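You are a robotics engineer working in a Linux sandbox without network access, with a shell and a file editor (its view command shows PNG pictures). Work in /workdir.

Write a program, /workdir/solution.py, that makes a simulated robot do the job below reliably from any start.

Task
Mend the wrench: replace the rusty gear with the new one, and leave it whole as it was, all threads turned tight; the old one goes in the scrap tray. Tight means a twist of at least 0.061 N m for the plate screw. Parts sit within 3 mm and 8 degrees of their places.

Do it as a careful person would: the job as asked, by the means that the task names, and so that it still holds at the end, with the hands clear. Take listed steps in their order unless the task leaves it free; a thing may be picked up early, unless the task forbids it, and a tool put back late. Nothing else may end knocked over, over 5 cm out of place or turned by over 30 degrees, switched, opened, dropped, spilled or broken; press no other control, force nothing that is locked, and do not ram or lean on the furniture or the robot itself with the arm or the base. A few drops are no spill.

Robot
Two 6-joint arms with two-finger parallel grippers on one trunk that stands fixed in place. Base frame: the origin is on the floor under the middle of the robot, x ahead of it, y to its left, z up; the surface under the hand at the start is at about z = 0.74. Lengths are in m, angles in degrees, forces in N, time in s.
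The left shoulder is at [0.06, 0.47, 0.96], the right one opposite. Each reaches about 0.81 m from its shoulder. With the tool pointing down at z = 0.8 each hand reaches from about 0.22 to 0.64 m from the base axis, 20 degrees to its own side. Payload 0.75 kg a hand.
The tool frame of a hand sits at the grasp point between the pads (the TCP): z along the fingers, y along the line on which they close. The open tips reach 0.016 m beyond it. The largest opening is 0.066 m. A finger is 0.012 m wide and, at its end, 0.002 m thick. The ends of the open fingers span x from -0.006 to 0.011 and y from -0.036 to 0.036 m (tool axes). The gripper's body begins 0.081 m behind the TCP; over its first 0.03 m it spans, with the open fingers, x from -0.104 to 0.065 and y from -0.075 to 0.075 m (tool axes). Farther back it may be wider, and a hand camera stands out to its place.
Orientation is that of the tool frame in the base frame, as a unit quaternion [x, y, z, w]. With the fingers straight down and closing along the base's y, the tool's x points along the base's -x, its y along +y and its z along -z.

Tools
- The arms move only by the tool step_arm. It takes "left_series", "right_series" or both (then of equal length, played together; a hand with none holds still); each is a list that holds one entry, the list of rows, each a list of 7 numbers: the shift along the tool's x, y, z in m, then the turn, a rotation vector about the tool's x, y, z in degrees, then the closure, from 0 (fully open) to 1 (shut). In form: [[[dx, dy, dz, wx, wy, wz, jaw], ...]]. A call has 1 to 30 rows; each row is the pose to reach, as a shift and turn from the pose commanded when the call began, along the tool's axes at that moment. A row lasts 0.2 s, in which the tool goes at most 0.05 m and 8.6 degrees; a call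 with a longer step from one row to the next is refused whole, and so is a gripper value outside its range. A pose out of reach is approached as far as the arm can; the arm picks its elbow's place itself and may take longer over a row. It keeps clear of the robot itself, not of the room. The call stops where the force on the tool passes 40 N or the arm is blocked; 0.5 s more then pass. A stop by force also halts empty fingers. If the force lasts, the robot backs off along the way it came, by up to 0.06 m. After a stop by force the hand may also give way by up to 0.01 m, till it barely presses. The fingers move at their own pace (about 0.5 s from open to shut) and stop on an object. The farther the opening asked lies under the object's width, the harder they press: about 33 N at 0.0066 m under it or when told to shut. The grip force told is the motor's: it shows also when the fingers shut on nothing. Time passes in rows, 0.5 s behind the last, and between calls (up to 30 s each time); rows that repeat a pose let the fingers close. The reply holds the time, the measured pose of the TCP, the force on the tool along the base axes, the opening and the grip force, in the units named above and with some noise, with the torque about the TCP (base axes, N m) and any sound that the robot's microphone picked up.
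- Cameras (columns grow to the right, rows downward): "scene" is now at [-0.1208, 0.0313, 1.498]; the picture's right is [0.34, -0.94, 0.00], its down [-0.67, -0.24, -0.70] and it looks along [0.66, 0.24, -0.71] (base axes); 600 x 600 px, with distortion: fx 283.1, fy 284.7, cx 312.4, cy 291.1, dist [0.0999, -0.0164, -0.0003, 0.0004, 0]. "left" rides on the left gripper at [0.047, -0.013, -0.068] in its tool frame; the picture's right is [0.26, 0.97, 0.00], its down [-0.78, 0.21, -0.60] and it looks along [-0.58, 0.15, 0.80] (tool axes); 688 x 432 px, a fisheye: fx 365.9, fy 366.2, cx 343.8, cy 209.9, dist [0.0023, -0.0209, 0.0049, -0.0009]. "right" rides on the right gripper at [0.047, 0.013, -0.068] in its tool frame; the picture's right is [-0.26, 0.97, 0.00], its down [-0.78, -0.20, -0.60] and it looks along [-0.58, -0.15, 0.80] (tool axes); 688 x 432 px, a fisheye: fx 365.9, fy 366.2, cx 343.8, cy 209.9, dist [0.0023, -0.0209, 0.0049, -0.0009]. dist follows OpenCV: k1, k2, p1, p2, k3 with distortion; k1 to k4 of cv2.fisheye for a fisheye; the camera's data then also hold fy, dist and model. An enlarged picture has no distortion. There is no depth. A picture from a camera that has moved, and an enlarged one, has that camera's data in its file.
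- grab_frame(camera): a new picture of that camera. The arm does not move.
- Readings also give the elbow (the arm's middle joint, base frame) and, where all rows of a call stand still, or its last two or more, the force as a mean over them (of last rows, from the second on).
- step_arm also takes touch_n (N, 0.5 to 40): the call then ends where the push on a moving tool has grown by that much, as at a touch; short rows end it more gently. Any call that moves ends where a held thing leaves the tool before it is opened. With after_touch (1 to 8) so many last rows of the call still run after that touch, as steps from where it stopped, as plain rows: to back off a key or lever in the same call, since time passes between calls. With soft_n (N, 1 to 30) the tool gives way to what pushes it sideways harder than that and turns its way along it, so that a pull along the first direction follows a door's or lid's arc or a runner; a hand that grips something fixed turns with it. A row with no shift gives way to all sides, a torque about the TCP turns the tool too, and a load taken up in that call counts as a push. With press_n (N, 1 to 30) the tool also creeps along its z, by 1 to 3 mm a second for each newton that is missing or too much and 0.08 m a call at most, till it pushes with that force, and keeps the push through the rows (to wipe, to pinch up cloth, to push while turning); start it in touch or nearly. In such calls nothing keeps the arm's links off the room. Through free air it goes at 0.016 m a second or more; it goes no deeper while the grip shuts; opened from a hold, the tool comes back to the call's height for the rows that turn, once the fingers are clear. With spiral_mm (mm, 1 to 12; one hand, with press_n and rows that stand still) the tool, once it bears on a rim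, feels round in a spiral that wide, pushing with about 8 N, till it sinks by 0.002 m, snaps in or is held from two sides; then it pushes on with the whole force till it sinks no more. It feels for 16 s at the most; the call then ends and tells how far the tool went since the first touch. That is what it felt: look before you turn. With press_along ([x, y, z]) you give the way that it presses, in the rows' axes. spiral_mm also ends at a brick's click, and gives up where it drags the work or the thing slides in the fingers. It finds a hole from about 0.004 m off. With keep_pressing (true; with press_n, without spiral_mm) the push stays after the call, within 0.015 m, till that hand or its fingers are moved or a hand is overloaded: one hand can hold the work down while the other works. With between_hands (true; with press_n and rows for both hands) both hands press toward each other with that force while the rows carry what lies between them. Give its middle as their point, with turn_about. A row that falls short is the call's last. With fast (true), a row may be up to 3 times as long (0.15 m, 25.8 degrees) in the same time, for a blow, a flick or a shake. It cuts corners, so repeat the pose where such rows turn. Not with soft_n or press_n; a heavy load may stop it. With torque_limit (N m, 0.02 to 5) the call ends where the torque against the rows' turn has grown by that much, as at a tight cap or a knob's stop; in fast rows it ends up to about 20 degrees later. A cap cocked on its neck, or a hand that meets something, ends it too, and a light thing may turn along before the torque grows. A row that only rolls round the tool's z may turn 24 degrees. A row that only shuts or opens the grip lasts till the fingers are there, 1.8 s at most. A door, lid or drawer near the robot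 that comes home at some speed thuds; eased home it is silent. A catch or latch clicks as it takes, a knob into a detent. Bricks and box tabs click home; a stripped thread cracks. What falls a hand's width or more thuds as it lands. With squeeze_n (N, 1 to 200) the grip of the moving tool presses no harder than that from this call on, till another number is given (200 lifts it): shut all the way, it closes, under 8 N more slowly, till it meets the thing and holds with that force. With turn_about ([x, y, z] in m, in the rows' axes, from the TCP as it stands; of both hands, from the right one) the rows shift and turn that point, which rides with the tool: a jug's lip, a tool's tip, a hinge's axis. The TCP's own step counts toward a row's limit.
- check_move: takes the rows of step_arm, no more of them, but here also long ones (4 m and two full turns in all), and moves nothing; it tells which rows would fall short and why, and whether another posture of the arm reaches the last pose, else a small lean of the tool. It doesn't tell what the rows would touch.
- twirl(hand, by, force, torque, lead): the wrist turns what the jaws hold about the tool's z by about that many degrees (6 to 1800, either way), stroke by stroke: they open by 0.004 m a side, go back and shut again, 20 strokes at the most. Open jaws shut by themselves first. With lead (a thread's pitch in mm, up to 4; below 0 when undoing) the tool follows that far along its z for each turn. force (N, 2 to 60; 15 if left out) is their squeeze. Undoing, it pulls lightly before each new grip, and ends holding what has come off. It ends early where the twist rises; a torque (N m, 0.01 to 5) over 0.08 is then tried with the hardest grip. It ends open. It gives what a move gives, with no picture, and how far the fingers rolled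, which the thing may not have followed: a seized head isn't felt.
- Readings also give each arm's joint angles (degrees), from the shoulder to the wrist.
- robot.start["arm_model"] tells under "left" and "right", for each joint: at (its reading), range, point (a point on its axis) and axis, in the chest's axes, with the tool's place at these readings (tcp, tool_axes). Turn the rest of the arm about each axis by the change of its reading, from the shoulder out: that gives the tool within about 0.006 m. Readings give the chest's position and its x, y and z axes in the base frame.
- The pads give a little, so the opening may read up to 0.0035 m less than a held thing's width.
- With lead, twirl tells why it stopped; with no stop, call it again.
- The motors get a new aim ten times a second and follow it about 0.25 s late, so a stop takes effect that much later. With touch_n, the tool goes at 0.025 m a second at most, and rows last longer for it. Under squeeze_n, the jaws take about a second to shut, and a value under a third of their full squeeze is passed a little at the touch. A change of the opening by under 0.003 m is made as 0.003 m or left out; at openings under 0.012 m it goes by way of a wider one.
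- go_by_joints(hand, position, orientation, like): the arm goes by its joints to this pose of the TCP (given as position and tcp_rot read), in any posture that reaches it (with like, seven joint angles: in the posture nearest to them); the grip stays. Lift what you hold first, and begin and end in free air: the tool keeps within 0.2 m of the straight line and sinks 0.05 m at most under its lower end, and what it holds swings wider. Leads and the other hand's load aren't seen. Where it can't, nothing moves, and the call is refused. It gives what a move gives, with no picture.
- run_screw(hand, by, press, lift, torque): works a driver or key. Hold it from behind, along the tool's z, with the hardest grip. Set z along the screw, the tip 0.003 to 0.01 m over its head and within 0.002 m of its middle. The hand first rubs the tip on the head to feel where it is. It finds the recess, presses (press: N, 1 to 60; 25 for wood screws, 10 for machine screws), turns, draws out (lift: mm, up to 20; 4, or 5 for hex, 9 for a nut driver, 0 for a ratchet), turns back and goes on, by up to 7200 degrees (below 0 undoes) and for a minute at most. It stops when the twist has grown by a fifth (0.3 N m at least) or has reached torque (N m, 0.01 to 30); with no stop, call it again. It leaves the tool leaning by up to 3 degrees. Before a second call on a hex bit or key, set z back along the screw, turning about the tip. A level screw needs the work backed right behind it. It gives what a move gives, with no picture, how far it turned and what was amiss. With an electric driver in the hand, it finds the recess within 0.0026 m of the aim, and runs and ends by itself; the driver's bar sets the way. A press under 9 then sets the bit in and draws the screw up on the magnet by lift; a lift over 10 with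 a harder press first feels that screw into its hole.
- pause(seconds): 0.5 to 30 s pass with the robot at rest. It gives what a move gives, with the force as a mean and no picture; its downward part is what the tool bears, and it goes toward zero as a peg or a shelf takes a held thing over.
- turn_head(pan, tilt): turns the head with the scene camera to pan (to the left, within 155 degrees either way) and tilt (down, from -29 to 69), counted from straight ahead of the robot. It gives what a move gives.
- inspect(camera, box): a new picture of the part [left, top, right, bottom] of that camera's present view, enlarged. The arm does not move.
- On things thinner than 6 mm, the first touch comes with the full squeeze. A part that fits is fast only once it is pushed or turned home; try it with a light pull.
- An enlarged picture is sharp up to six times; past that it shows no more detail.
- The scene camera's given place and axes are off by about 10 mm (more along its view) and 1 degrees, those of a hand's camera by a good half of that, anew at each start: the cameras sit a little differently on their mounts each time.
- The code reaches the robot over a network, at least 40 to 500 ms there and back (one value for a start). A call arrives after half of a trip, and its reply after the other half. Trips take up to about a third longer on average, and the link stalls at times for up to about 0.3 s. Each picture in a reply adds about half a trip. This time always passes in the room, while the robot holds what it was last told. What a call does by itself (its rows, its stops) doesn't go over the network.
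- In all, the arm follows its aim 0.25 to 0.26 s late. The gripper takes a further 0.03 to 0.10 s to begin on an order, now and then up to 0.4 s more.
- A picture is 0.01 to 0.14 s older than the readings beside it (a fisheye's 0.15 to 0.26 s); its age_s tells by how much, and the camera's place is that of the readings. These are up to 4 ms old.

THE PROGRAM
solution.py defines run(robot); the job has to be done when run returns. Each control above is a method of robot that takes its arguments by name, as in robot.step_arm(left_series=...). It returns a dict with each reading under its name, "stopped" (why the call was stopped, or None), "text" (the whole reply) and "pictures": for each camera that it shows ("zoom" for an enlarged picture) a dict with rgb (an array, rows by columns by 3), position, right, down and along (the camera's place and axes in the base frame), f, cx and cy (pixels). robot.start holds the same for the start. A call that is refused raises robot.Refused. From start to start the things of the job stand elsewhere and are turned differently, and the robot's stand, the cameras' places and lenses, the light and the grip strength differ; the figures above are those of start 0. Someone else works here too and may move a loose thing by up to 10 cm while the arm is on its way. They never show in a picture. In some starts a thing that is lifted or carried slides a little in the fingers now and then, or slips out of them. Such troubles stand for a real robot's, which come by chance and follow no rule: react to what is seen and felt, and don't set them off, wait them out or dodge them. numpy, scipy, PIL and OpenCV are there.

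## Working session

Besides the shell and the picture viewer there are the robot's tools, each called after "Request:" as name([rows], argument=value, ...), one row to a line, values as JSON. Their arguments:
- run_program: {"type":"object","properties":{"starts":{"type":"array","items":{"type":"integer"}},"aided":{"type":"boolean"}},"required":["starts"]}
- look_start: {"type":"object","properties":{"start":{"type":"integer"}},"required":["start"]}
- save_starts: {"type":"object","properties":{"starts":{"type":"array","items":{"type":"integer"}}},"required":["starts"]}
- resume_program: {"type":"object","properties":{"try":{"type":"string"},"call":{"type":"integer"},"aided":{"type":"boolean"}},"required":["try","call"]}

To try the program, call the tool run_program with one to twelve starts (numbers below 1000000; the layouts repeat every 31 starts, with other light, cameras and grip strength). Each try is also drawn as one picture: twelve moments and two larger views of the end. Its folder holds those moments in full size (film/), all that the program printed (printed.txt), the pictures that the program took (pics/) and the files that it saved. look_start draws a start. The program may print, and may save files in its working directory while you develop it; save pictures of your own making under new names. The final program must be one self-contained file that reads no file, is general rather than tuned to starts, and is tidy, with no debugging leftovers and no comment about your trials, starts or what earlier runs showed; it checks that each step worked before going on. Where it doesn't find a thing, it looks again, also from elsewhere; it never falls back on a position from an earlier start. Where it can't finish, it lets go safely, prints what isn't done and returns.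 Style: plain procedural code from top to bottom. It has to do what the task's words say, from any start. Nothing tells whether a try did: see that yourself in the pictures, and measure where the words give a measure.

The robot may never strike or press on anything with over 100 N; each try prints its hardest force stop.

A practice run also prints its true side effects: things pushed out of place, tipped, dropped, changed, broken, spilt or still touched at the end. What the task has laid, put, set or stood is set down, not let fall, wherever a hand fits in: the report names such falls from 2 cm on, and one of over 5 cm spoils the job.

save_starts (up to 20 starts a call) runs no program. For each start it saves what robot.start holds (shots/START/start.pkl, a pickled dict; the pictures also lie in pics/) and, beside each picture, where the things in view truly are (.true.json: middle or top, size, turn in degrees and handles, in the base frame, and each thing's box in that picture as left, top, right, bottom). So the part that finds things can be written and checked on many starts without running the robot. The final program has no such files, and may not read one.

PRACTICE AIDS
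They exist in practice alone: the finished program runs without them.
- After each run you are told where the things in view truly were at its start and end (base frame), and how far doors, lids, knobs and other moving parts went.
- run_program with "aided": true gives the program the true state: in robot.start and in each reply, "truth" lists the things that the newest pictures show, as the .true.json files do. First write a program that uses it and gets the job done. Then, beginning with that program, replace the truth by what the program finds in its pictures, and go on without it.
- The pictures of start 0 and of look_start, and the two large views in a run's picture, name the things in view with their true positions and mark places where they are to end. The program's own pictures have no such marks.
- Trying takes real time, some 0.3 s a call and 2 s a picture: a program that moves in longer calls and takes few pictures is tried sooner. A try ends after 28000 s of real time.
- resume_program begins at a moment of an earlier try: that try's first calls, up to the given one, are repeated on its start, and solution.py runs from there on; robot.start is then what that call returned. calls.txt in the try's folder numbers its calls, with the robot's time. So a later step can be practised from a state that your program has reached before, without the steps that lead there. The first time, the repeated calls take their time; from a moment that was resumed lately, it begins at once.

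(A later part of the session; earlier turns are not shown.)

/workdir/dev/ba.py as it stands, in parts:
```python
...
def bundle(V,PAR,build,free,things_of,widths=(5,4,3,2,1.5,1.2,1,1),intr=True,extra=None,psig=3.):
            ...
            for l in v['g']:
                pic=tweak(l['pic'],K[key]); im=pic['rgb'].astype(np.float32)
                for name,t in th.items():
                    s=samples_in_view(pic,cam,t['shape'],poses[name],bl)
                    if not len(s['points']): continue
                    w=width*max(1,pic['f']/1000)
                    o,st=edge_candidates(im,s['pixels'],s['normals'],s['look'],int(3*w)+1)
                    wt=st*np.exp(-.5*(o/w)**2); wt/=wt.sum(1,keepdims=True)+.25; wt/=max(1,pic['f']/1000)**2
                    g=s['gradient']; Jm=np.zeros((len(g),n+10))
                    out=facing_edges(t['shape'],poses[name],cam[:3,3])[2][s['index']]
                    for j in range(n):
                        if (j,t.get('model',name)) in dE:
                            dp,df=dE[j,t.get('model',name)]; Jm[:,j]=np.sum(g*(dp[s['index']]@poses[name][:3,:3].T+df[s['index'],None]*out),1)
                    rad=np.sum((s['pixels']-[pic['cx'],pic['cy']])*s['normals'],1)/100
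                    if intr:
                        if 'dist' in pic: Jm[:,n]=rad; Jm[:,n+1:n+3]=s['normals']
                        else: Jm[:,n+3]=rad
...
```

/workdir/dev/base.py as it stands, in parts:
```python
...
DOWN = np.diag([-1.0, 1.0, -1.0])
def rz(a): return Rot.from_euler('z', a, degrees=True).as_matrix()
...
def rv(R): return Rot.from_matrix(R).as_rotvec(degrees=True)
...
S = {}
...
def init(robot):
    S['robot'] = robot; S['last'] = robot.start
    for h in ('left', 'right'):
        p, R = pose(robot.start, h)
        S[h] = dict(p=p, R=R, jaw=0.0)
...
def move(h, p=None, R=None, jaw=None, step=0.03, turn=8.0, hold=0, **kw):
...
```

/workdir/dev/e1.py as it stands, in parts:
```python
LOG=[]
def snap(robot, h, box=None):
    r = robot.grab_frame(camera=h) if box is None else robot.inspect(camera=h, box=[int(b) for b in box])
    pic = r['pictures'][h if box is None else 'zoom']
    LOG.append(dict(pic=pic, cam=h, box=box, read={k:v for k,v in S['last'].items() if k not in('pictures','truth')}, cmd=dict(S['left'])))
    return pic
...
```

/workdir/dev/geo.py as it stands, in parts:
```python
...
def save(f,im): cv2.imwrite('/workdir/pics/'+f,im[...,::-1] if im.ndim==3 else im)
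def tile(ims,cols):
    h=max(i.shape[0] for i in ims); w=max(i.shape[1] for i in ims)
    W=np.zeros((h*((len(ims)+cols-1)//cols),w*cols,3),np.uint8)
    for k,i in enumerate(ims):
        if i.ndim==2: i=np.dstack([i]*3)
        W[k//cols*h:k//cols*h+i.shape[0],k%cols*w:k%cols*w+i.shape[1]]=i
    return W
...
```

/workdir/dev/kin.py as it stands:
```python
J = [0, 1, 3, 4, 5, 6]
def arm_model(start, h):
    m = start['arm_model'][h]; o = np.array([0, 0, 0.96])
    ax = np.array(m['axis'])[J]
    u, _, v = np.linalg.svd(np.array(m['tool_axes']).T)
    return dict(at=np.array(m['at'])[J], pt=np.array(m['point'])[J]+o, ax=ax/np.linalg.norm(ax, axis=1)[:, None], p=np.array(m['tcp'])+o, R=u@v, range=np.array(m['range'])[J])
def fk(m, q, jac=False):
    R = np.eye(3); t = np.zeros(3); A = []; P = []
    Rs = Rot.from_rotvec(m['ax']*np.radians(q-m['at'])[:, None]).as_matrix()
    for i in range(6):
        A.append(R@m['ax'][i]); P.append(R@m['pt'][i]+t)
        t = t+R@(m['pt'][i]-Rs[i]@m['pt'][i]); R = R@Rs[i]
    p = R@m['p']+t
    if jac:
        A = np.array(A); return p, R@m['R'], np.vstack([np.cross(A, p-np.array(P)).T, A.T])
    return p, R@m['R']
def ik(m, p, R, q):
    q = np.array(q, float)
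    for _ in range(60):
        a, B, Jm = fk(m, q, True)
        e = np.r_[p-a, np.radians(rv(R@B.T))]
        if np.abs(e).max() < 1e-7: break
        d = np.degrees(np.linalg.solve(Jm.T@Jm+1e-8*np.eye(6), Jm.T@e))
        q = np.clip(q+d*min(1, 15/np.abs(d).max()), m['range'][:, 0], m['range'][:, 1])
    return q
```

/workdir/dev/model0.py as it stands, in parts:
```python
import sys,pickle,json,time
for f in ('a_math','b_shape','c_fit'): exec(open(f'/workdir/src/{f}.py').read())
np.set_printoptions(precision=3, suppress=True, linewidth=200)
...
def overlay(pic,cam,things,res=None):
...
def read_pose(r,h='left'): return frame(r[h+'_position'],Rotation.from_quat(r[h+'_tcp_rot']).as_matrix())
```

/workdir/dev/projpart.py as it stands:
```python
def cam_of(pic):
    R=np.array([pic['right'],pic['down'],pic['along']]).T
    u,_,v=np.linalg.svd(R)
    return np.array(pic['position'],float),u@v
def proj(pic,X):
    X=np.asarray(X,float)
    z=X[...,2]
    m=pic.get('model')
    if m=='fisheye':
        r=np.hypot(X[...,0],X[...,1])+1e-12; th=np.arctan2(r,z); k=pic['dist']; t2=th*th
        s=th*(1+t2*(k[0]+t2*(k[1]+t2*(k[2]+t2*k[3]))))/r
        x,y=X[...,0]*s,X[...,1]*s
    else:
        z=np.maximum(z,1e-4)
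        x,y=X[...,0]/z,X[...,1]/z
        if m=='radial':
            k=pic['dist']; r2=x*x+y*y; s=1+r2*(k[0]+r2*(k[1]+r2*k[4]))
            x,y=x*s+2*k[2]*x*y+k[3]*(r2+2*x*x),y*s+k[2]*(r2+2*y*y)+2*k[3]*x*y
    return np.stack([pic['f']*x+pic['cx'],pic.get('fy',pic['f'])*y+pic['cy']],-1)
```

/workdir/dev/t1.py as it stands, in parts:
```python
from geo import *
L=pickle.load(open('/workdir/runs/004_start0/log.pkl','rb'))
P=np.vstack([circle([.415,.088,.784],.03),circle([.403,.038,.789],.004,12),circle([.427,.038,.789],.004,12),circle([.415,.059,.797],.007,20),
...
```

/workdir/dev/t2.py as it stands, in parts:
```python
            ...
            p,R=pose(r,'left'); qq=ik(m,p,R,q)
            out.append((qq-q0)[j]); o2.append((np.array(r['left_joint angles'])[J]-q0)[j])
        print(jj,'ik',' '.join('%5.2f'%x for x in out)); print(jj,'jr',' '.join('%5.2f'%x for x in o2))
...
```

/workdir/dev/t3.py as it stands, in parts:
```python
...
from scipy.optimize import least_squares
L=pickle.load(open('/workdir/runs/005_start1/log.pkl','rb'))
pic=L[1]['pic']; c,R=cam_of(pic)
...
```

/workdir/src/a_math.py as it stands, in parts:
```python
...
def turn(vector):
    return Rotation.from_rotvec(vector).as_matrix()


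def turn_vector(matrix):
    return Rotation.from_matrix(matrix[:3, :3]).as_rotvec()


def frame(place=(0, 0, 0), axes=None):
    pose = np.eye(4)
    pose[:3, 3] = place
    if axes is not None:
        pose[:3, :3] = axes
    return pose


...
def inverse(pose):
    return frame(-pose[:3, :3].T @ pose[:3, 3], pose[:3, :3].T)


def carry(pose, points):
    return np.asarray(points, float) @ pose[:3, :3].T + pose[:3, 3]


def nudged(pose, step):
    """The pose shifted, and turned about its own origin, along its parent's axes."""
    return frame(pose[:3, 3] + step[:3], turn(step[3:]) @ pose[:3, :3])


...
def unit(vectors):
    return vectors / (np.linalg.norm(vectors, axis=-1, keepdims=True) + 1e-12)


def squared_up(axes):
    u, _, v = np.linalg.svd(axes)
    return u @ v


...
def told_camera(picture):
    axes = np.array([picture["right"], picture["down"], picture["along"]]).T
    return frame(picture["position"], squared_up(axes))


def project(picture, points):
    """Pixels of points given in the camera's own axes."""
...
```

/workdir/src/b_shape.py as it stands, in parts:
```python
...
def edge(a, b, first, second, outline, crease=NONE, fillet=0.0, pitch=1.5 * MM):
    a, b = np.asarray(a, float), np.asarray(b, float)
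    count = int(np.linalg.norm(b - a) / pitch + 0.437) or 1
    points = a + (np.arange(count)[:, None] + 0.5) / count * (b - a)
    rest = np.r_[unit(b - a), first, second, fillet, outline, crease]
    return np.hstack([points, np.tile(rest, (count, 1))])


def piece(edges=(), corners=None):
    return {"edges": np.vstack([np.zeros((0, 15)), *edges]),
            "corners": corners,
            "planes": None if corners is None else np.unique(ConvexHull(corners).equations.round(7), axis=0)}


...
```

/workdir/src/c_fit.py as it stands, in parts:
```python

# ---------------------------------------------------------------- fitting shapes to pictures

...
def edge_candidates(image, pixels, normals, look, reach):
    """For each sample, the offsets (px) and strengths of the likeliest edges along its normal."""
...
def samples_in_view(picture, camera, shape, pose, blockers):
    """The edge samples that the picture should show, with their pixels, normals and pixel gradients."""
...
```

View /workdir/pics/m.png

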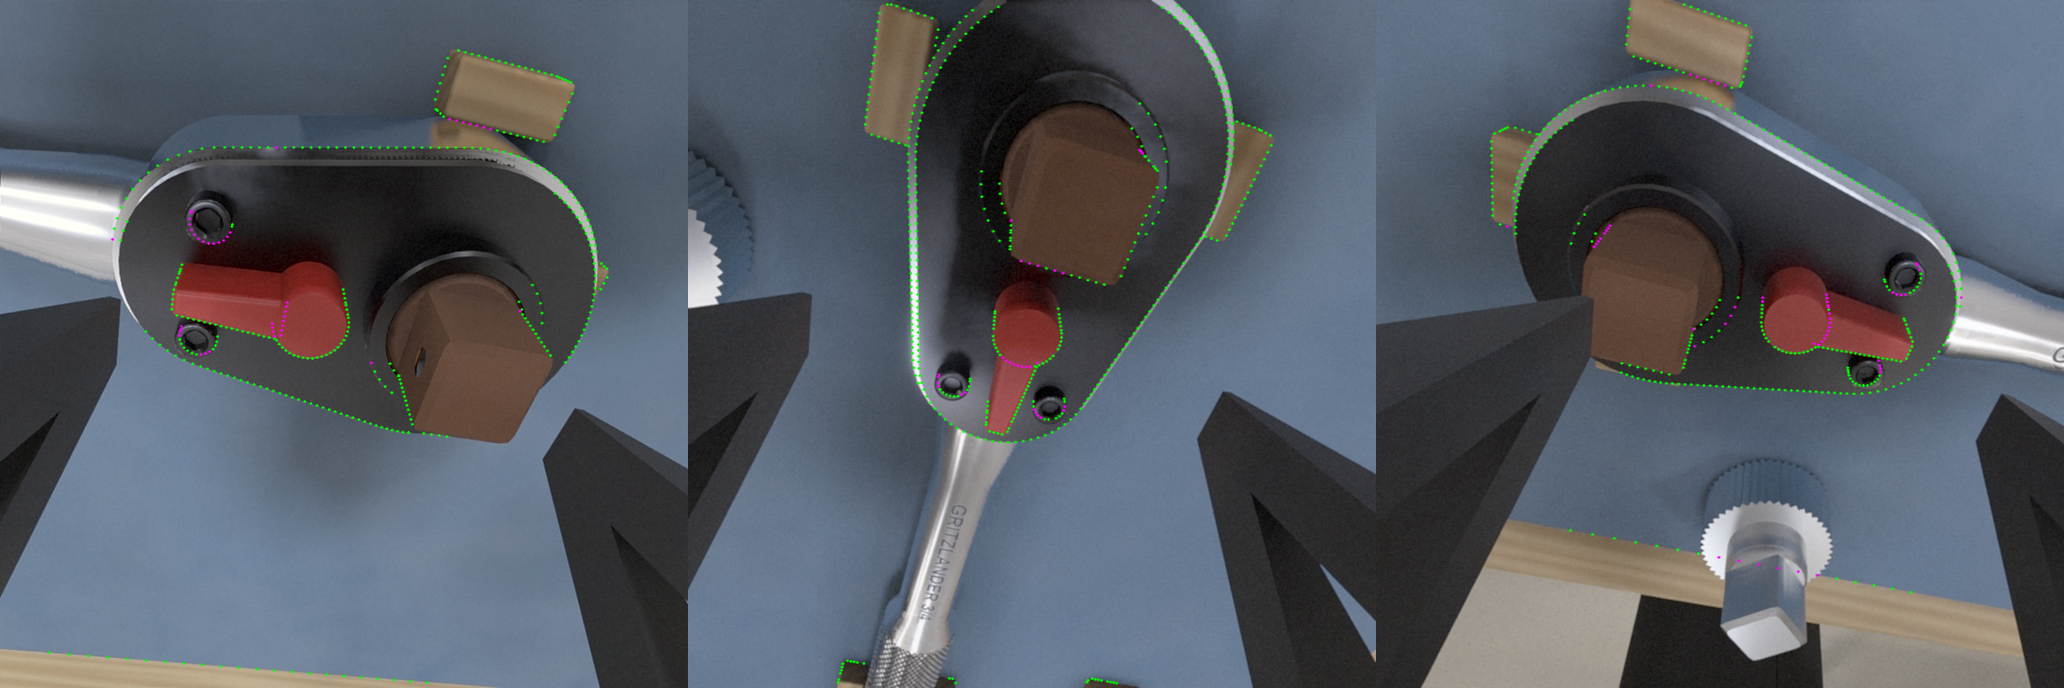

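```bash
cd /workdir; cat > src/d_kin.py <<'EOF'

# ---------------------------------------------------------------- arm kinematics

JOINTS = [0, 1, 3, 4, 5, 6]


def arm_of(start, hand):
    model = start["arm_model"][hand]
    chest = frame(start["chest position"], squared_up(np.array(start["chest axes"]).T))
    return {"at": np.array(model["at"])[JOINTS] * DEG,
            "range": np.array(model["range"])[JOINTS] * DEG,
            "point": carry(chest, np.array(model["point"])[JOINTS]),
            "axis": unit(np.array(model["axis"])[JOINTS]) @ chest[:3, :3].T,
            "tool": chest @ frame(model["tcp"], squared_up(np.array(model["tool_axes"]).T))}


def forward(arm, angles):
    """The tool's pose at these joint angles, and its Jacobian."""
    pose, axes, points = np.eye(4), [], []
    spins = turn(arm["axis"] * (angles - arm["at"])[:, None])
    for axis, point, spin in zip(arm["axis"], arm["point"], spins):
        axes.append(pose[:3, :3] @ axis)
        points.append(carry(pose, point))
        pose = pose @ frame(point - spin @ point, spin)
    pose = pose @ arm["tool"]
    return pose, np.hstack([np.cross(axes, pose[:3, 3] - np.array(points)), axes]).T


def angles_for(arm, goal, angles):
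    """The joint angles nearest to the given ones that put the tool at, or near, the goal."""
    for _ in range(50):
        pose, jacobian = forward(arm, angles)
        error = gap(goal, pose)
        if np.abs(error).max() < 1e-6:
            break
        change = np.linalg.solve(jacobian.T @ jacobian + 1e-7 * np.eye(6), jacobian.T @ error)
        angles = np.clip(angles + change * min(1, 0.25 / np.abs(change).max()), *arm["range"].T)
    return angles

EOF
cd dev; sed -i "s/'c_fit')/'c_fit','d_kin')/" model0.py; cat > t6.py <<'EOF'
from model0 import *
from scipy.optimize import least_squares
np.set_printoptions(precision=2, suppress=True, linewidth=200)
V,P=pickle.load(open('V3.pkl','rb'))
OUT={}
for s in (0,1,3):
    st=pickle.load(open(f'/workdir/shots/{s}/start.pkl','rb')); arm=arm_of(st,'left')
    vs=[v for v in V if v['s']==s]
    Ms=[inverse(forward(arm,np.array(v['g'][0]['read']['left_joint angles'])[JOINTS]*DEG)[0])@told_camera(v['g'][0]['pic']) for v in vs]
    G=np.array([gap(m,Ms[0]) for m in Ms]); M0=nudged(Ms[0],G.mean(0)); print('told mount',M0[:3,3]*1000,turn_vector(M0)/DEG,G.std(0)/np.repeat([MM,DEG],3), 'start',(inverse(read_pose(st))@told_camera(st['pictures']['left']))[:3,3]*1000)
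    Q=[angles_for(arm,told_camera(v['g'][0]['pic'])@inverse(M0),np.array(v['g'][0]['read']['left_joint angles'])[JOINTS]*DEG) for v in vs]
    U=np.repeat([MM,DEG],3)
    def grav(q):
        T,Jm=forward(arm,q); com=carry(T,[-.01,0,-.12]); 
        return (Jm[:3]+np.cross(Jm[3:].T,com-T[:3,3]).T)[2]
    def model(x,q):
        return nudged(forward(arm,q+x[:6]*DEG+x[15:21]*grav(q)*DEG)[0],np.r_[x[12:15]*MM,0,0,0])
    def res(x,raw=False):
        M=nudged(M0,x[6:12]*U); out=[]
        for v,q in zip(vs,Q):
            T=model(x,q); e=gap(v['cam'],T@M)/U
            if raw: out.append(gap(v['cam']@inverse(M),T)/U); continue
            C=np.linalg.inv(v['H'])+np.diag([.1,.1,.1,.03,.03,.03])**2
            out.append(np.linalg.cholesky(np.linalg.inv(C)).T@e)
        if raw: return np.array(out)
        return np.r_[np.ravel(out),x[:5]/2,x[5]/3,x[6:9]/5,x[9:12]/.5,x[12:15]/3,x[15:]/3]
    r=least_squares(res,np.zeros(21),loss='soft_l1'); print(s,'off',r.x[:6],'mount',r.x[6:12],'base',r.x[12:15],'flex',r.x[15:])
    OUT[s]=nudged(M0,r.x[6:12]*U); print(OUT[s][:3,3]*1000,turn_vector(OUT[s])/DEG)
    for v,q,e in zip(vs,Q,res(r.x,True)):
        c=v['g'][0]['cmd']; qc=angles_for(arm,frame(c['p'],c['R']),q)
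        if s!=1: print(e,'sd',np.sqrt(np.diag(np.linalg.inv(v['H'])))[:3].max().round(2),'q',(q/DEG).round(),'cmd-q',((qc-q)/DEG).round(1))
pickle.dump(OUT,open('mounts.pkl','wb'))
EOF
python3 t6.py
```

```text
told mount [ 48.66 -12.22 -69.01] [-31.12 -23.94  72.48] [0.21 0.23 0.26 0.08 0.07 0.05] start [ 48.49 -12.12 -69.21]
0 off [ 1.06  0.26 -0.12 -3.17  0.51 -0.22] mount [-3.08 -4.81 10.13  0.1   0.2   0.04] base [ 1.84 -2.37 -1.33] flex [-0.    0.13  0.01  0.25 -0.48 -0.05]
[ 45.58 -17.02 -58.89] [-30.9  -23.85  72.54]
[-0.1   0.18  0.34 -0.02 -0.03 -0.05] sd 0.3 q [39. 16. 94. -0. 70. 39.] cmd-q [ 0.3  0.3 -0.4  0.1 -0.2  0.2]
[-0.07  0.24  0.62 -0.01  0.02 -0.06] sd 0.3 q [41. 21. 87.  0. 73. -3.] cmd-q [ 0.6  0.1 -0.  -0.  -0.3 -0.1]
[ 0.02 -0.14 -0.06  0.04 -0.06 -0.  ] sd 0.17 q [ 43.  29.  73.   0.  78. -46.] cmd-q [ 0.5  0.1 -0.1 -0.1 -0.3 -0.1]
[-0.    0.02 -0.11  0.    0.   -0.06] sd 0.23 q [ 39.  13. 116.   0.  51. -51.] cmd-q [-0.1 -0.8  0.8 -0.1 -0.5  0.2]
[ 0.34  0.   -0.    0.01 -0.03 -0.02] sd 0.29 q [ 40.  13. 116.   0.  51.  40.] cmd-q [ 0.4 -0.8  0.7  0.  -0.3  0.5]
[-0.27  0.06 -0.19  0.   -0.16 -0.05] sd 1.08 q [37. 43. 64.  0. 73. 37.] cmd-q [-0.4 -0.2  0.2 -0.  -0.5 -0.2]
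[-0.01 -0.04 -0.08 -0.06  0.02 -0.07] sd 0.12 q [49. 45. 63. -0. 73. 49.] cmd-q [ 0.1  0.3 -0.5  0.1 -0.2  0.5]
[ 0.11 -0.16  0.    0.01  0.02 -0.02] sd 0.07 q [49. 45. 62. -0. 73.  4.] cmd-q [-0.1 -0.2  0.5  0.  -0.8 -0.3]
[-0.1   0.1   0.02 -0.02 -0.01  0.05] sd 0.07 q [ 49.  45.  62.  -0.  73. -41.] cmd-q [-0.3 -0.2  0.4  0.2 -0.7 -0.4]
[-0.09 -0.11  0.   -0.01  0.1   0.02] sd 0.07 q [ 49.  46.  61.  -0.  74. -86.] cmd-q [-0.3 -0.1  0.4  0.2 -0.7 -0.3]
[-0.05 -0.08  0.01  0.07  0.   -0.02] sd 0.12 q [  49.   46.   60.   -0.   74. -131.] cmd-q [-0.3 -0.4  0.9  0.2 -1.  -0.5]
[ 0.16 -0.09 -0.26  0.05  0.02  0.02] sd 0.17 q [  48.   46.   48.   -0.   86. -132.] cmd-q [-0.4 -0.4  0.9  0.2 -1.1 -0.5]
[ 0.19  0.09  0.08 -0.01  0.01  0.07] sd 0.1 q [ 51.  51.  47.  -0.  83. -39.] cmd-q [ 0.4 -0.5  1.   0.2 -1.1  0.5]
[-0.1  -0.07  0.09 -0.03  0.02  0.11] sd 0.11 q [51. 51. 49. -0. 81.  6.] cmd-q [ 0.4 -1.1  0.5  0.4 -0.3  0.4]
[ 0.1   0.11 -0.06 -0.05  0.04 -0.03] sd 0.15 q [51. 40. 61. -0. 79. 50.] cmd-q [-0.4 -1.5  0.7  0.4 -0.2  0.6]
[-0.2  -0.05 -0.06 -0.04  0.06 -0.04] sd 0.08 q [50. 46. 61. -0. 74. 94.] cmd-q [-0.3 -0.2  0.4  0.3 -0.7  0.5]
[0.1  0.06 0.13 0.   0.04 0.06] sd 0.07 q [ 50.  46.  60.  -0.  74. 139.] cmd-q [-0.3 -0.1  0.3  0.3 -0.3  0.3]
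[ 0.28  0.1   0.03 -0.06  0.08  0.05] sd 0.16 q [ 50.  47.  47.  -0.  86. 140.] cmd-q [ 0.4 -0.1  0.3  0.3 -0.4  0.4]
told mount [ 48.63 -12.13 -68.76] [-31.16 -23.99  72.48] [0.19 0.21 0.26 0.05 0.06 0.03] start [ 48.66 -12.27 -68.69]
1 off [ 0.45  0.    0.18 -1.34  0.06  0.76] mount [-1.66  1.15 -3.94  0.12 -0.55 -0.03] base [ 1.31 -1.25  0.27] flex [-0.    0.25 -0.03 -0.75  0.06  0.02]
[ 46.97 -10.97 -72.69] [-31.42 -24.52  72.29]
told mount [ 48.81 -12.03 -68.92] [-31.11 -23.95  72.47] [0.26 0.24 0.25 0.11 0.1  0.03] start [ 48.83 -11.81 -68.85]
3 off [-0.39 -0.   -0.4   1.24  0.34  0.17] mount [ 0.12 -2.3   3.97 -0.13  0.9   0.01] base [-1.49  1.36  0.7 ] flex [-0.   -0.17  0.77  1.26 -0.25 -0.05]
[ 48.93 -14.33 -64.95] [-30.64 -23.12  72.71]
[ 0.23 -0.1  -0.03  0.02  0.04 -0.03] sd 0.3 q [39. 16. 95. -0. 70. 40.] cmd-q [ 0.2  0.6 -0.7  0.1  0.1  0.1]
[ 0.18  0.15  0.26 -0.02  0.03 -0.07] sd 0.29 q [41. 21. 87. -0. 73. -3.] cmd-q [ 0.4  0.1 -0.2  0.2 -0.2 -0.3]
[ 0.04  0.08 -0.17  0.01 -0.01  0.01] sd 0.18 q [ 43.  29.  73.  -0.  78. -46.] cmd-q [ 0.3 -0.1  0.1  0.3 -0.4 -0.3]
[ 0.15 -0.03  0.06 -0.04  0.05 -0.07] sd 0.2 q [ 39.  13. 116.  -0.  51. -51.] cmd-q [-0.2 -0.9  0.7  0.2 -0.2 -0.3]
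[-0.15 -0.07 -0.15  0.02 -0.   -0.05] sd 0.33 q [ 40.  13. 117.  -0.  51.  40.] cmd-q [ 0.4 -0.8  0.4  0.4 -0.2  0. ]
[ -7.32 -15.61 -35.7    1.66 -12.28   2.02] sd 1.51 q [37. 43. 64. -0. 73. 37.] cmd-q [-0.4 -0.   0.   0.2 -0.4 -0.4]
[ 0.01  0.14  0.15 -0.1   0.03 -0.06] sd 0.11 q [49. 45. 63. -0. 73. 49.] cmd-q [ 0.  -0.  -0.1  0.3 -0.3  0.1]
[ 0.04 -0.05  0.24  0.   -0.   -0.04] sd 0.08 q [49. 45. 63. -0. 73.  4.] cmd-q [-0.2 -0.3  0.4  0.2 -0.5 -0.1]
[-0.09  0.02  0.06 -0.   -0.07  0.01] sd 0.08 q [ 49.  45.  62.  -0.  73. -41.] cmd-q [-0.3 -0.3  0.6  0.2 -0.9 -0.5]
[-0.31 -0.13 -0.13 -0.03  0.04  0.05] sd 0.07 q [ 49.  46.  61.  -0.  74. -86.] cmd-q [-0.3 -0.3  0.6  0.2 -0.9 -0.4]
[ 0.04 -0.05 -0.26  0.03 -0.01  0.01] sd 0.11 q [  49.   46.   60.   -0.   74. -131.] cmd-q [-0.2 -0.2  0.4  0.2 -0.8 -0.3]
[ 0.11 -0.08 -0.15  0.06  0.03 -0.02] sd 0.17 q [  48.   46.   48.   -0.   86. -132.] cmd-q [-0.4 -0.3  0.4  0.2 -0.7 -0.2]
[-0.    0.12 -0.01  0.01  0.01  0.03] sd 0.11 q [ 51.  51.  47.  -0.  82. -39.] cmd-q [ 0.4 -0.3  0.6  0.4 -0.8  0.4]
[ 0.13 -0.03 -0.06  0.01 -0.    0.  ] sd 0.11 q [51. 51. 48. -0. 81.  6.] cmd-q [ 0.4 -0.9  1.   0.4 -0.5  0.4]
[-0.04  0.24  0.18 -0.05  0.01 -0.01] sd 0.15 q [51. 41. 61. -0. 80. 50.] cmd-q [-0.4 -1.8  1.2  0.5 -0.8  0.4]
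[ 0.11 -0.07  0.14 -0.04 -0.01 -0.02] sd 0.12 q [50. 46. 62. -0. 73. 94.] cmd-q [-0.2 -0.  -0.1  0.3 -0.4  0.3]
[ 0.    0.04 -0.04 -0.03  0.04  0.02] sd 0.08 q [ 50.  46.  60.  -0.  74. 139.] cmd-q [-0.3 -0.2  0.5  0.5 -0.8  0.3]
[ 0.12  0.09 -0.12 -0.02  0.08  0.04] sd 0.17 q [ 50.  47.  47.  -0.  86. 140.] cmd-q [ 0.2 -0.4  0.6  0.5 -0.8  0.4]
```

```bash
cd /workdir/dev; cat > t7.py <<'EOF'
from model0 import *
Ms=pickle.load(open('mounts.pkl','rb'))
L0=pickle.load(open('/workdir/runs/004_start0/log.pkl','rb'))
L1=pickle.load(open('/workdir/runs/005_start1/log.pkl','rb'))
ims=[]
for l,M in ((L0[23],Ms[0]),(L0[25],Ms[0]),(L1[15],Ms[1])):
    pic=l['pic']; w=l['read']['left_width']; print(w)
    for s in (-1,1):
        res=.0001; xs=np.arange(-.018,.018,res); zs=np.arange(.022,-.05,-res)
        P=np.stack(np.broadcast_arrays(xs[None],s*w/2,zs[:,None]),-1)
        uv=project(pic,carry(inverse(M),P)).astype(np.float32)
        im=cv2.remap((255*(pic['rgb']/255.)**.5).astype(np.uint8),uv,None,cv2.INTER_CUBIC)
        for x in range(-15,16,5): u=int(round((x*MM-xs[0])/res)); im[::4,u]=255; cv2.putText(im,str(x),(u,10),0,.35,(255,255,0))
        for z in range(-45,21,5): u=int(round((zs[0]-z*MM)/res)); im[u,::4]=255; cv2.putText(im,str(z),(0,u),0,.35,(255,255,0))
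        ims.append(im)
save('m.png',tile(ims,6))
EOF
python3 t7.py
```

```text
0.066
0.033
0.0659
```

View /workdir/pics/m.png

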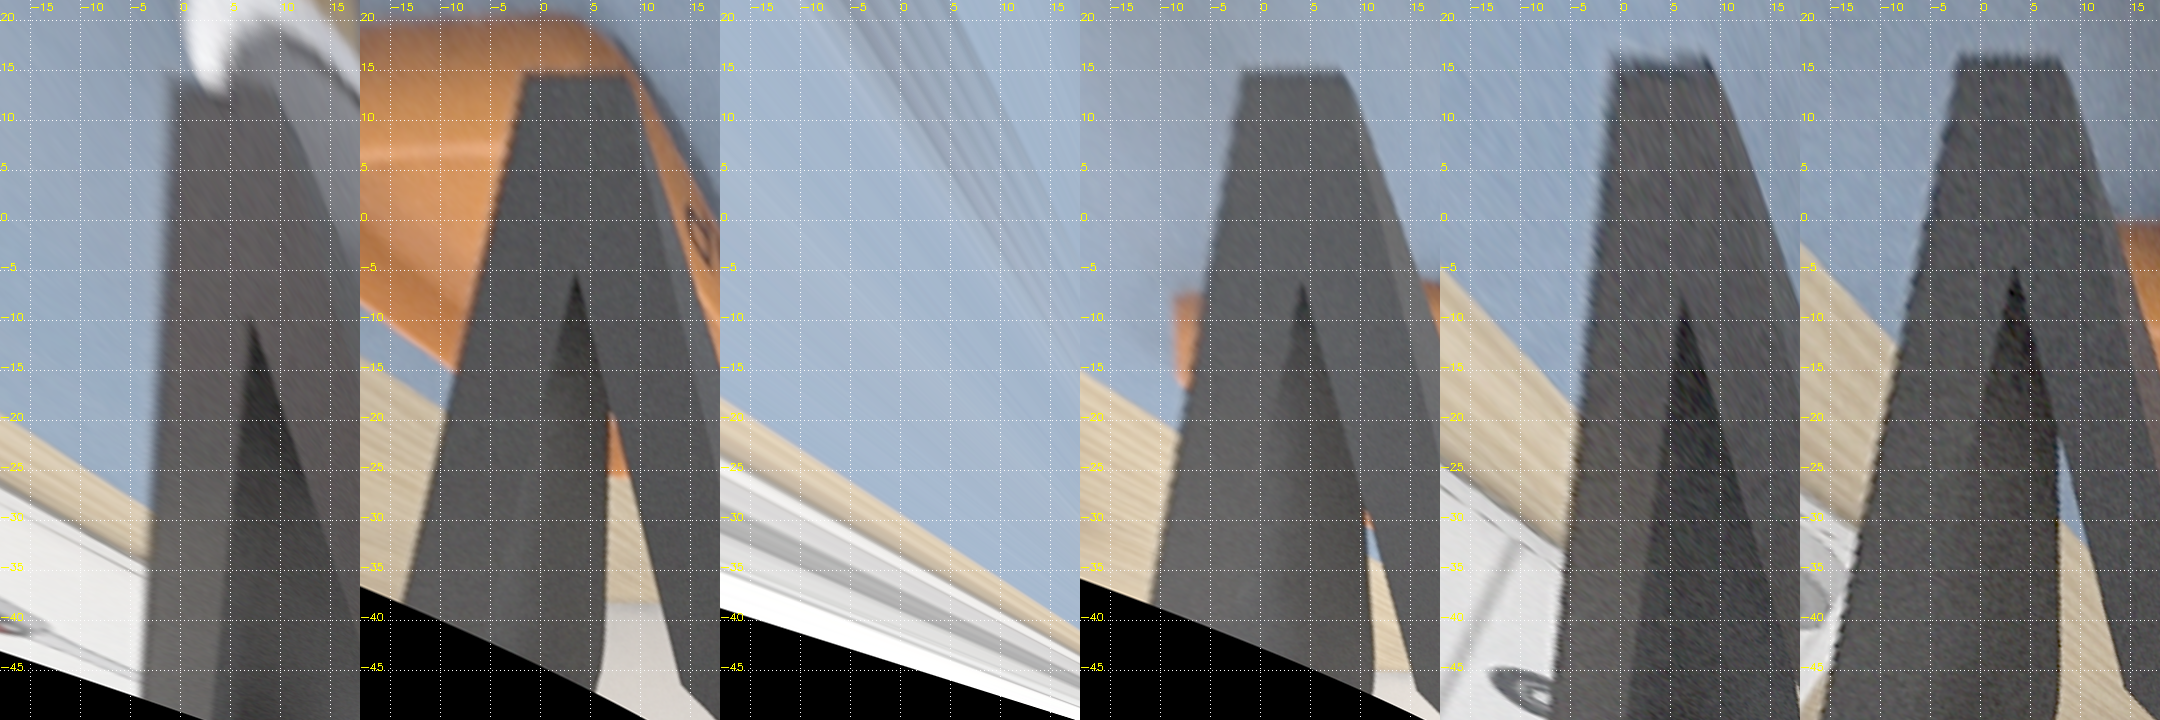

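```bash
cd /workdir; python3 - <<'EOF'
s=open('dev/e1.py').read()
s=s[:s.index('def run')]+'''
_f=open('log.txt','w')
import builtins
def print(*a): builtins.print(*a,file=_f,flush=True)
def run(robot):
    init(robot)
    X=[t for t in robot.start['truth'] if t['name']=='rusty gear'][0]['centre'][0]
    move('right', [0.25, -0.47, 1.0], DOWN)
    for jaw in (0,.3,.6,.8):
        move('left',[X+.05,.2,.84],rz(-70)@DOWN,jaw=jaw,hold=2)
        pic=snap(robot,'left'); snap(robot,'left',[180,60,540,420])
    m=arm_model(robot.start,'left')
    r=move('left',[X,.04,.85],DOWN,jaw=0)
    q0=ik(m,S['left']['p'],S['left']['R'],np.array(r['left_joint angles'])[J])
    ID=[]
    def rec(tag,d,r): ID.append((tag,d,ik(m,S['left']['p'],S['left']['R'],q0),{k:v for k,v in r.items() if k not in('pictures','truth')}))
    for d in 1+np.arange(40)*.03:
        rec('A',d,move('left',*fk(m,q0+d*np.array([1,1,-1,1,1,1]))))
    for d in [0]*6+list(np.arange(1,9)*.25):
        move('left',[X+d*.001,.04,.88],DOWN)
        rec('B',d,move('left',[X+d*.001,.04,.85],DOWN,step=.005))
    def seq(qs):
        a=S['left']; rows=[]
        for q in qs:
            p,R=fk(m,q); rows.append([float(x) for x in [*(a['R'].T@(p-a['p'])),*rv(a['R'].T@R),0]])
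        r=robot.step_arm(left_series=[rows]); a['p'],a['R']=p,R
        return r
    for d in [0]*6+list(np.arange(1,11)*.05):
        q=q0+d; amp=np.array([.5,1.1,.8,.6,.7,.7])
        rec('D',d,seq([q+amp*(-1)**k*(1-k/20) for k in range(21)]))
    pickle.dump(LOG, open('log.pkl','wb'))
    pickle.dump((m,ID), open('id.pkl','wb'))
'''
open('dev/e1.py','w').write(s)
EOF
cat dev/base.py dev/kin.py dev/projpart.py dev/e1.py > solution.py
```

```text
(no output)
```

Request:
run_program(starts=[0,1,3], aided=true)

```text
start 0: the program ran to its end; ended at 172 s after 98 calls; force stops 0; side effects: none; picture: runs/006_start0/film.png
truly, at the start (base frame, m): gear middle [0.333, 0.223, 0.779], turned 147.0 degrees; ratchet cover plate middle [0.415, 0.07, 0.786], turned -90.0 degrees; plate screw middle [0.403, 0.038, 0.78], turned -90.0 degrees; plate screw middle [0.427, 0.038, 0.78], turned -90.0 degrees; red reversing lever middle [0.415, 0.05, 0.791], turned -90.0 degrees; rusty gear middle [0.415, 0.088, 0.785], turned -90.0 degrees; scrap tray top [0.49, 0.303, 0.756], turned -90.0 degrees; wrench body middle [0.415, -0.031, 0.766], turned -90.0 degrees; yellow t-handle hex key middle [0.47, -0.277, 0.811], turned -90.0 degrees; blue work board middle [0.45, 0.018, 0.767], turned -90.0 degrees; scrap tray middle [0.49, 0.303, 0.766], turned -90.0 degrees
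truly, at the end (base frame, m): gear middle [0.333, 0.223, 0.779], turned 147.0 degrees; ratchet cover plate middle [0.415, 0.07, 0.786], turned -90.0 degrees; plate screw middle [0.403, 0.038, 0.78], turned -90.0 degrees; red reversing lever middle [0.415, 0.05, 0.791], turned -90.0 degrees; rusty gear middle [0.415, 0.088, 0.785], turned -90.0 degrees; scrap tray top [0.49, 0.303, 0.756], turned -90.0 degrees; wrench body middle [0.415, -0.031, 0.766], turned -90.0 degrees; blue work board middle [0.45, 0.018, 0.767], turned -90.0 degrees; scrap tray middle [0.49, 0.303, 0.766], turned -90.0 degrees; yellow t-handle hex key middle [0.47, -0.277, 0.811], turned -90.0 degrees; wrench leaflet middle [0.773, 0.076, 0.873], turned -82.0 degrees

start 1: the program ran to its end; ended at 172 s after 98 calls; force stops 0; side effects: none; picture: runs/006_start1/film.png
truly, at the start (base frame, m): gear middle [0.458, 0.058, 0.779], turned 154.0 degrees; ratchet cover plate middle [0.365, 0.07, 0.786], turned -90.0 degrees; plate screw middle [0.353, 0.038, 0.78], turned -90.0 degrees; plate screw middle [0.377, 0.038, 0.78], turned -90.0 degrees; red reversing lever middle [0.365, 0.05, 0.791], turned -90.0 degrees; rusty gear middle [0.365, 0.088, 0.785], turned -90.0 degrees; scrap tray top [0.44, 0.303, 0.756], turned -90.0 degrees; wrench body middle [0.365, -0.031, 0.766], turned -90.0 degrees; blue work board middle [0.4, 0.018, 0.767], turned -90.0 degrees; scrap tray middle [0.44, 0.303, 0.766], turned -90.0 degrees; yellow t-handle hex key middle [0.42, -0.277, 0.811], turned -90.0 degrees; wrench leaflet middle [0.74, 0.138, 0.873], turned -96.0 degrees
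truly, at the end (base frame, m): gear middle [0.458, 0.058, 0.779], turned 154.0 degrees; ratchet cover plate middle [0.365, 0.07, 0.786], turned -90.0 degrees; plate screw middle [0.377, 0.038, 0.78], turned -90.0 degrees; red reversing lever middle [0.365, 0.05, 0.791], turned -90.0 degrees; rusty gear middle [0.365, 0.088, 0.785], turned -90.0 degrees; scrap tray top [0.44, 0.303, 0.756], turned -90.0 degrees; wrench body middle [0.365, -0.031, 0.766], turned -90.0 degrees; blue work board middle [0.4, 0.018, 0.767], turned -90.0 degrees; scrap tray middle [0.44, 0.303, 0.766], turned -90.0 degrees; yellow t-handle hex key middle [0.42, -0.277, 0.811], turned -90.0 degrees; wrench leaflet middle [0.74, 0.138, 0.873], turned -96.0 degrees

start 3: the program ran to its end; ended at 188 s after 98 calls; force stops 0; side effects: none; picture: runs/006_start3/film.png
truly, at the start (base frame, m): gear middle [0.324, 0.042, 0.779], turned 132.0 degrees; ratchet cover plate middle [0.415, 0.07, 0.786], turned -90.0 degrees; plate screw middle [0.403, 0.038, 0.78], turned -90.0 degrees; plate screw middle [0.427, 0.038, 0.78], turned -90.0 degrees; red reversing lever middle [0.415, 0.05, 0.791], turned -90.0 degrees; rusty gear middle [0.415, 0.088, 0.785], turned -90.0 degrees; scrap tray top [0.49, 0.303, 0.756], turned -90.0 degrees; wrench body middle [0.415, -0.031, 0.766], turned -90.0 degrees; blue work board middle [0.45, 0.018, 0.767], turned -90.0 degrees; yellow t-handle hex key middle [0.47, -0.277, 0.811], turned -90.0 degrees; scrap tray middle [0.49, 0.303, 0.766], turned -90.0 degrees; wrench leaflet middle [0.747, -0.021, 0.873], turned -84.0 degrees
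truly, at the end (base frame, m): gear middle [0.324, 0.042, 0.779], turned 132.0 degrees; ratchet cover plate middle [0.415, 0.07, 0.786], turned -90.0 degrees; plate screw middle [0.403, 0.038, 0.78], turned -90.0 degrees; red reversing lever middle [0.415, 0.05, 0.791], turned -90.0 degrees; rusty gear middle [0.415, 0.088, 0.785], turned -90.0 degrees; scrap tray top [0.49, 0.303, 0.756], turned -90.0 degrees; wrench body middle [0.415, -0.031, 0.766], turned -90.0 degrees; blue work board middle [0.45, 0.018, 0.767], turned -90.0 degrees; scrap tray middle [0.49, 0.303, 0.766], turned -90.0 degrees; yellow t-handle hex key middle [0.47, -0.277, 0.811], turned -90.0 degrees; wrench leaflet middle [0.747, -0.021, 0.873], turned -84.0 degrees
```

```bash
cd /workdir; cat > dev/t2.py <<'EOF'
from geo import *
exec(open('/workdir/dev/kin.py').read())
for s in (0,1):
    m,ID=pickle.load(open(f'/workdir/runs/006_start{s}/id.pkl','rb'))
    for tag in 'ABD':
        I=[i for i in ID if i[0]==tag]
        Q=np.array([np.array(r['left_joint angles'])[J]-I[0][2] for _,d,q,r in I])
        P=np.array([r['left_position'] for _,d,q,r in I])*1000
        print(s,tag)
        if tag!='A' or s==0:
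          for j in range(6): print(j,' '.join('%4.0f'%x for x in (Q[:,j]-Q[0,j])*10))
        for j in range(3): print('xyz'[j],' '.join('%4.1f'%x for x in P[:,j]-P[0,j]))
EOF
python3 dev/t2.py
```

```text
0 A
0    0    0    0    0    0    0    0    2    2    2    2    2    3    3    4    4    4    4    4    5    5    6    6    6    6    6    7    7    7    8    8    8    8    8    8    8    9    9   10   10
1    0    0    0    0    3    3    3    3    3    3    4    5    5    5    5    5    5    5    5    5    5    5    5    9    9    9   10   10   10   10   10   10   10   11   11   11   11   11   11   11
2    0    0    0    0   -5   -5   -5   -5   -5   -5   -6   -6   -6   -6   -6   -6   -6   -6   -6   -6   -6   -6   -6  -11  -12  -12  -14  -14  -14  -14  -14  -14  -14  -14  -14  -14  -14  -14  -14  -14
3    0    0    0    0    2    2    2    2    2    2    2    2    2    2    2    5    5    5    5    5    5    5    5    7    7    7    7    7    7    7    7    7    8    9    9    9    9    9    9    9
4    0    0    0    0    6    6    6    6    6    6    6    6    6    6    3    6    6    6    6    6    6    6    6   12   12   12   13   13   13   13   11   11   12   15   15   15   15   15   15   15
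5    0    1    2    2    2    2    2    3    3    3    4    4    4    4    5    5    5    5    5    6    6    6    6    7    7    7    8    8    8    8    8    9    9    9    9    9   10   10   10   11
x  0.0  0.0  0.1  0.1 -1.4 -1.4 -1.4 -2.4 -2.4 -2.4 -2.6 -2.7 -2.9 -2.9 -2.9 -4.1 -4.1 -4.1 -4.5 -5.2 -5.3 -5.7 -5.7 -7.2 -7.3 -7.3 -7.2 -7.0 -7.0 -7.8 -7.4 -7.4 -8.5 -9.4 -9.4 -9.4 -10.2 -10.2 -10.6 -11.1
y  0.0 -0.2 -0.4 -0.4 -0.3 -0.3 -0.3 -1.2 -1.2 -1.2 -1.6 -1.6 -1.7 -1.7 -3.5 -2.8 -2.8 -2.8 -3.3 -3.9 -3.9 -4.4 -4.4 -4.6 -4.6 -4.6 -4.9 -5.3 -5.3 -5.8 -6.3 -6.5 -6.3 -5.8 -5.8 -5.8 -6.3 -6.3 -6.7 -7.1
z  0.0  0.0  0.0  0.0 -0.5 -0.5 -0.5 -1.0 -1.0 -1.0 -1.6 -1.9 -2.0 -2.0 -2.4 -2.0 -2.0 -2.0 -2.0 -2.2 -2.2 -2.0 -2.0 -3.6 -3.6 -3.6 -3.2 -3.2 -3.2 -3.3 -3.3 -3.5 -3.4 -3.9 -3.9 -3.9 -3.8 -3.8 -3.8 -3.8
0 B
0    0    0    0    0    0    0    0    0    0    0    0    0    0    0
1    0   -4   -5   -5   -6   -6   -6   -4   -5   -3   -2   -2   -3   -2
2    0   -1    8    2    5    2   -2   -2   -1   -7   -3   -2   -6   -7
3    0    0    0    0    0    0    0    0    0    0    0    0    0    0
4    0    1   -5   -1   -3   -1    1    0    0    3    1    0    2    3
5    0    0   -1   -1   -1   -1   -1   -1   -1   -1   -2   -2   -2   -2
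x  0.0  0.3 -0.8  0.1 -0.2  0.2  0.7  0.9  0.9  1.7  1.1  1.0  1.6  1.7
y  0.0 -0.5  0.6 -0.3 -0.1 -0.5 -1.3 -1.2 -1.3 -2.1 -1.5 -1.1 -2.1 -2.1
z  0.0  4.2  0.7  3.8  3.4  4.7  6.9  5.6  5.0  6.4  4.5  3.8  5.8  5.8
0 D
0    0   -1   -1   -1   -1   -1   -1   -1   -1   -1    0    0    1    1    1    1
1    0    0    1    2    4    4    4    3    3    3    3    3    4    4    4    4
2    0   -2   -3    0    3   -2    0    1    8    1    4    1    4    6    5    7
3    0    1    1    1    1    0    0    2    3    3    4    4    3    5    5    6
4    0    2    0    2   -2    3   -2    1   -5    3    2    5    3    2    7    5
5    0   -1   -1   -3   -2   -1   -1    0   -1   -1    1    1    2    2    2    2
x  0.0  0.5  0.9  0.2 -0.3  0.2  0.9 -0.8 -1.8 -1.1 -3.0 -2.6 -3.6 -4.5 -5.4 -6.3
y  0.0  0.0 -0.7  1.2  1.7  1.3  0.6  1.2  1.8  1.2  1.6  1.3  1.9  1.8  2.4  2.2
z  0.0  1.3  0.7 -1.8 -6.0 -3.4 -4.4 -4.0 -7.7 -3.5 -5.6 -3.9 -5.9 -7.5 -6.7 -7.7
1 A
x  0.0 -0.1 -0.1 -0.1 -0.9 -1.3 -1.3 -2.0 -1.6 -1.7 -2.0 -2.5 -2.5 -2.5 -3.9 -4.0 -4.0 -4.0 -4.9 -4.9 -5.3 -5.5 -5.5 -6.2 -6.2 -7.1 -7.2 -7.8 -7.7 -7.7 -8.2 -8.2 -8.5 -8.5 -9.0 -10.5 -10.6 -10.6 -10.6 -10.8
y  0.0 -0.1 -0.1 -0.1 -0.7 -1.1 -1.1 -1.9 -2.4 -2.5 -3.0 -3.4 -3.4 -3.4 -3.2 -3.2 -3.2 -3.2 -3.5 -3.5 -3.7 -4.2 -4.2 -4.8 -4.8 -4.9 -5.0 -5.4 -5.6 -5.6 -6.4 -6.4 -6.9 -6.9 -7.3 -6.9 -6.9 -6.9 -6.9 -7.3
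z  0.0 -0.2 -0.2 -0.2 -0.3 -0.2 -0.2 -1.3 -1.2 -1.2 -1.3 -1.1 -1.1 -1.1 -2.0 -2.1 -2.1 -2.1 -2.2 -2.2 -2.2 -2.3 -2.3 -2.3 -2.3 -2.3 -2.3 -3.2 -3.2 -3.2 -3.0 -3.0 -3.0 -3.0 -3.2 -3.9 -3.8 -4.1 -4.1 -4.1
1 B
0    0    0    0    0    0    0    0    0    0   -1   -1   -1   -1   -1
1    0   -1   -1   -2   -1    0    0    0    0    0    0    3    2    2
2    0    3    2    4    3    1    1    1    0    0   -1   -3   -3   -3
3    0    0    0    0    0    0    0    0    0    0    0    0    0    0
4    0   -1   -1   -2   -2    0   -1    0    0    0    1    1    1    2
5    0    0    0    0    0    0    0    0    0   -1   -1   -1   -1   -1
x  0.0 -0.4 -0.1 -0.4 -0.3  0.0  0.0 -0.2  0.1  0.4  0.5  0.8  0.8  1.2
y  0.0  0.6  0.3  0.9  0.9  0.3  0.4  0.4 -0.1  0.3  0.2 -0.5 -0.2  0.0
z  0.0  0.1  0.2  0.0 -0.4  0.0  0.0  0.2  0.1  0.2  0.6 -0.2  0.0  0.4
1 D
0    0    0    0   -1   -1   -1   -1   -1   -1   -1    0    0    0    1    3    3
1    0    0    0    0    1    1    1    1    1    1    1    1    2    3    4    4
2    0    2    2    0    0    0    2    1    1    3    3    4    3    5    4    4
3    0    1    1    1    0    1    1    1    2    2    2    2    3    3    3    5
4    0   -5   -1    0   -3   -2   -2   -3    1    4    1    3    3   -3    5    3
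5    0    0    0    0    0    0    0    0    1    1    2    3    2    3    3    5
x  0.0  0.1 -0.7 -0.3  0.5 -0.1 -0.5  0.0 -1.2 -2.1 -2.3 -3.0 -3.5 -3.3 -5.9 -6.4
y  0.0 -0.4  0.3 -0.1 -0.7 -0.4  0.1 -0.1  0.8  2.1  1.1  1.8  1.7  0.8  1.8  0.7
z  0.0 -2.0 -1.8 -0.6 -1.2 -1.6 -2.4 -2.1 -2.0 -3.1 -3.1 -3.6 -4.5 -5.7 -6.1 -6.5
```

```bash
cd /workdir/dev; cat > t8.py <<'EOF'
from ba import *
Ms=pickle.load(open('mounts.pkl','rb'))
F=dict(zt=16,x0=-2,x1=8,yi=0,th=2,sy=.06,so=.5,s0=.17,s1=.17)
def finger(P,sign,L=.04):
    g=type('o',(),{k:v*MM for k,v in P.items()}); L=L*1000
    tip=np.array([[g.x0,g.yi,g.zt],[g.x1,g.yi,g.zt],[g.x1,g.yi+g.th,g.zt],[g.x0,g.yi+g.th,g.zt]])
    root=tip+np.array([[-g.s0,g.sy,-MM],[g.s1,g.sy,-MM],[g.s1+g.s2,g.so,-MM],[-g.s0,g.so,-MM]])*L
    tip=tip*[1,sign,1]; root=root*[1,sign,1]; mid=np.vstack([tip,root]).mean(0)
    n=unit(np.cross(np.roll(tip,-1,0)-tip,root-tip)); n*=np.sign(np.sum(n*(tip-mid),1))[:,None]
    E=[edge(tip[i],tip[(i+1)%4],UP,n[i],DARK,pitch=.5*MM) for i in range(4)]+[edge(tip[i],root[i],n[i-1],n[i],DARK,pitch=MM) for i in range(4)]
    return [piece(E,np.vstack([tip,root]))]
F['s2']=0
def build(P): return dict(a=finger(P,1),b=finger(P,-1))
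V=[]
for s in (0,1,3):
    L=pickle.load(open(f'/workdir/runs/006_start{s}/log.pkl','rb'))
    for i in range(0,8,2): V.append(dict(s=s,g=L[i:i+2],cam=Ms[s],w=L[i]['read']['left_width']))
def things_of(v,sh): return dict(a=dict(shape=sh['a'],pose=frame([0,v['w']/2,0])),b=dict(shape=sh['b'],pose=frame([0,-v['w']/2,0])))
from scipy.optimize import least_squares
free=[k for k in F if k!='zt']; U=np.repeat([MM,DEG],3); X=np.zeros((3,6))
for width in (12,8,5,3,2,1.5,1,1,1):
    sh=build(F); A=[];B=[]; tot=good=0
    dE=[{n:(build({**F,k:F[k]+1e-5})[n][0]['edges']-sh[n][0]['edges'])[:,:3]/1e-5 for n in sh} for k in free]
    for v in V:
        si=(0,1,3).index(v['s']); cam=v['cam']=nudged(Ms[v['s']],X[si]*U); th=things_of(v,sh)
        for l in v['g']:
            for n,t in th.items():
                s=samples_in_view(l['pic'],cam,t['shape'],t['pose'],[(t['shape'],t['pose']) for t in th.values()])
                o,st=edge_candidates(l['pic']['rgb'].astype(np.float32),s['pixels'],s['normals'],s['look'],int(3*width)+1)
                wt=st*np.exp(-.5*(o/width)**2); wt/=wt.sum(1,keepdims=True)+.25; w=np.sqrt(wt.sum(1)+1e-9); g=s['gradient']
                Jm=np.zeros((len(g),len(free)+18))
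                for j in range(len(free)): Jm[:,j]=np.sum(g*dE[j][n][s['index']],1)
                Jm[:,len(free)+6*si:][:,:6]=-np.hstack([g*MM,np.cross(s['points']-cam[:3,3],g)*DEG])
                A.append(Jm*w[:,None]/2/width); B.append((wt*o).sum(1)/w/2/width); tot+=len(g); good+=(w>.5).sum()
    pr=np.tile(1/np.array([.05,.05,3,.02,.02,1]),3)
    A.append(np.c_[np.zeros((18,len(free))),np.diag(pr)]); B.append(-X.ravel()*pr)
    d=np.linalg.lstsq(np.vstack(A),np.concatenate(B),rcond=None)[0]
    for j,k in enumerate(free): F[k]+=d[j]
    X+=d[len(free):].reshape(3,6); print(width,good/tot,np.concatenate(B).std()*2*width)
print({k:round(float(v),3) for k,v in F.items()}); print(X)
sh=build(F); save('m.png',tile([overlay(V[i]['g'][1]['pic'],V[i]['cam'],things_of(V[i],sh))[:450] for i in (0,6,11)],3))
print([v['w'] for v in V])
EOF
python3 t8.py
```

```text
12 0.9985879030360084 4.250093649550162
8 0.9973970657832466 1.7165402518491186
5 0.9927705223880597 0.9670263750318192
3 0.9889629799954013 0.6833618669967614
2 0.9859834558823529 0.5588330031130828
1.5 0.9843821773082223 0.48508119706461805
1 0.9788651504709396 0.41381491287601585
1 0.97910927456382 0.40107970338047827
1 0.9788505747126437 0.40150222449712175
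{'zt': 16.0, 'x0': -1.462, 'x1': 8.567, 'yi': -0.057, 'th': 1.699, 'sy': 0.099, 'so': 0.446, 's0': 0.354, 's1': 0.115, 's2': 0.082}
[[ 0.0386 -0.0121  1.5139 -0.0029  0.0037 -0.1214]
 [ 0.0444 -0.2623 -0.3731  0.0716  0.0092 -0.5361]
 [-0.0831  0.0873 -2.3106 -0.0229 -0.0129  0.1421]]
[0.066, 0.046, 0.026, 0.013, 0.0659, 0.0461, 0.0259, 0.013, 0.066, 0.0459, 0.0261, 0.0129]
```

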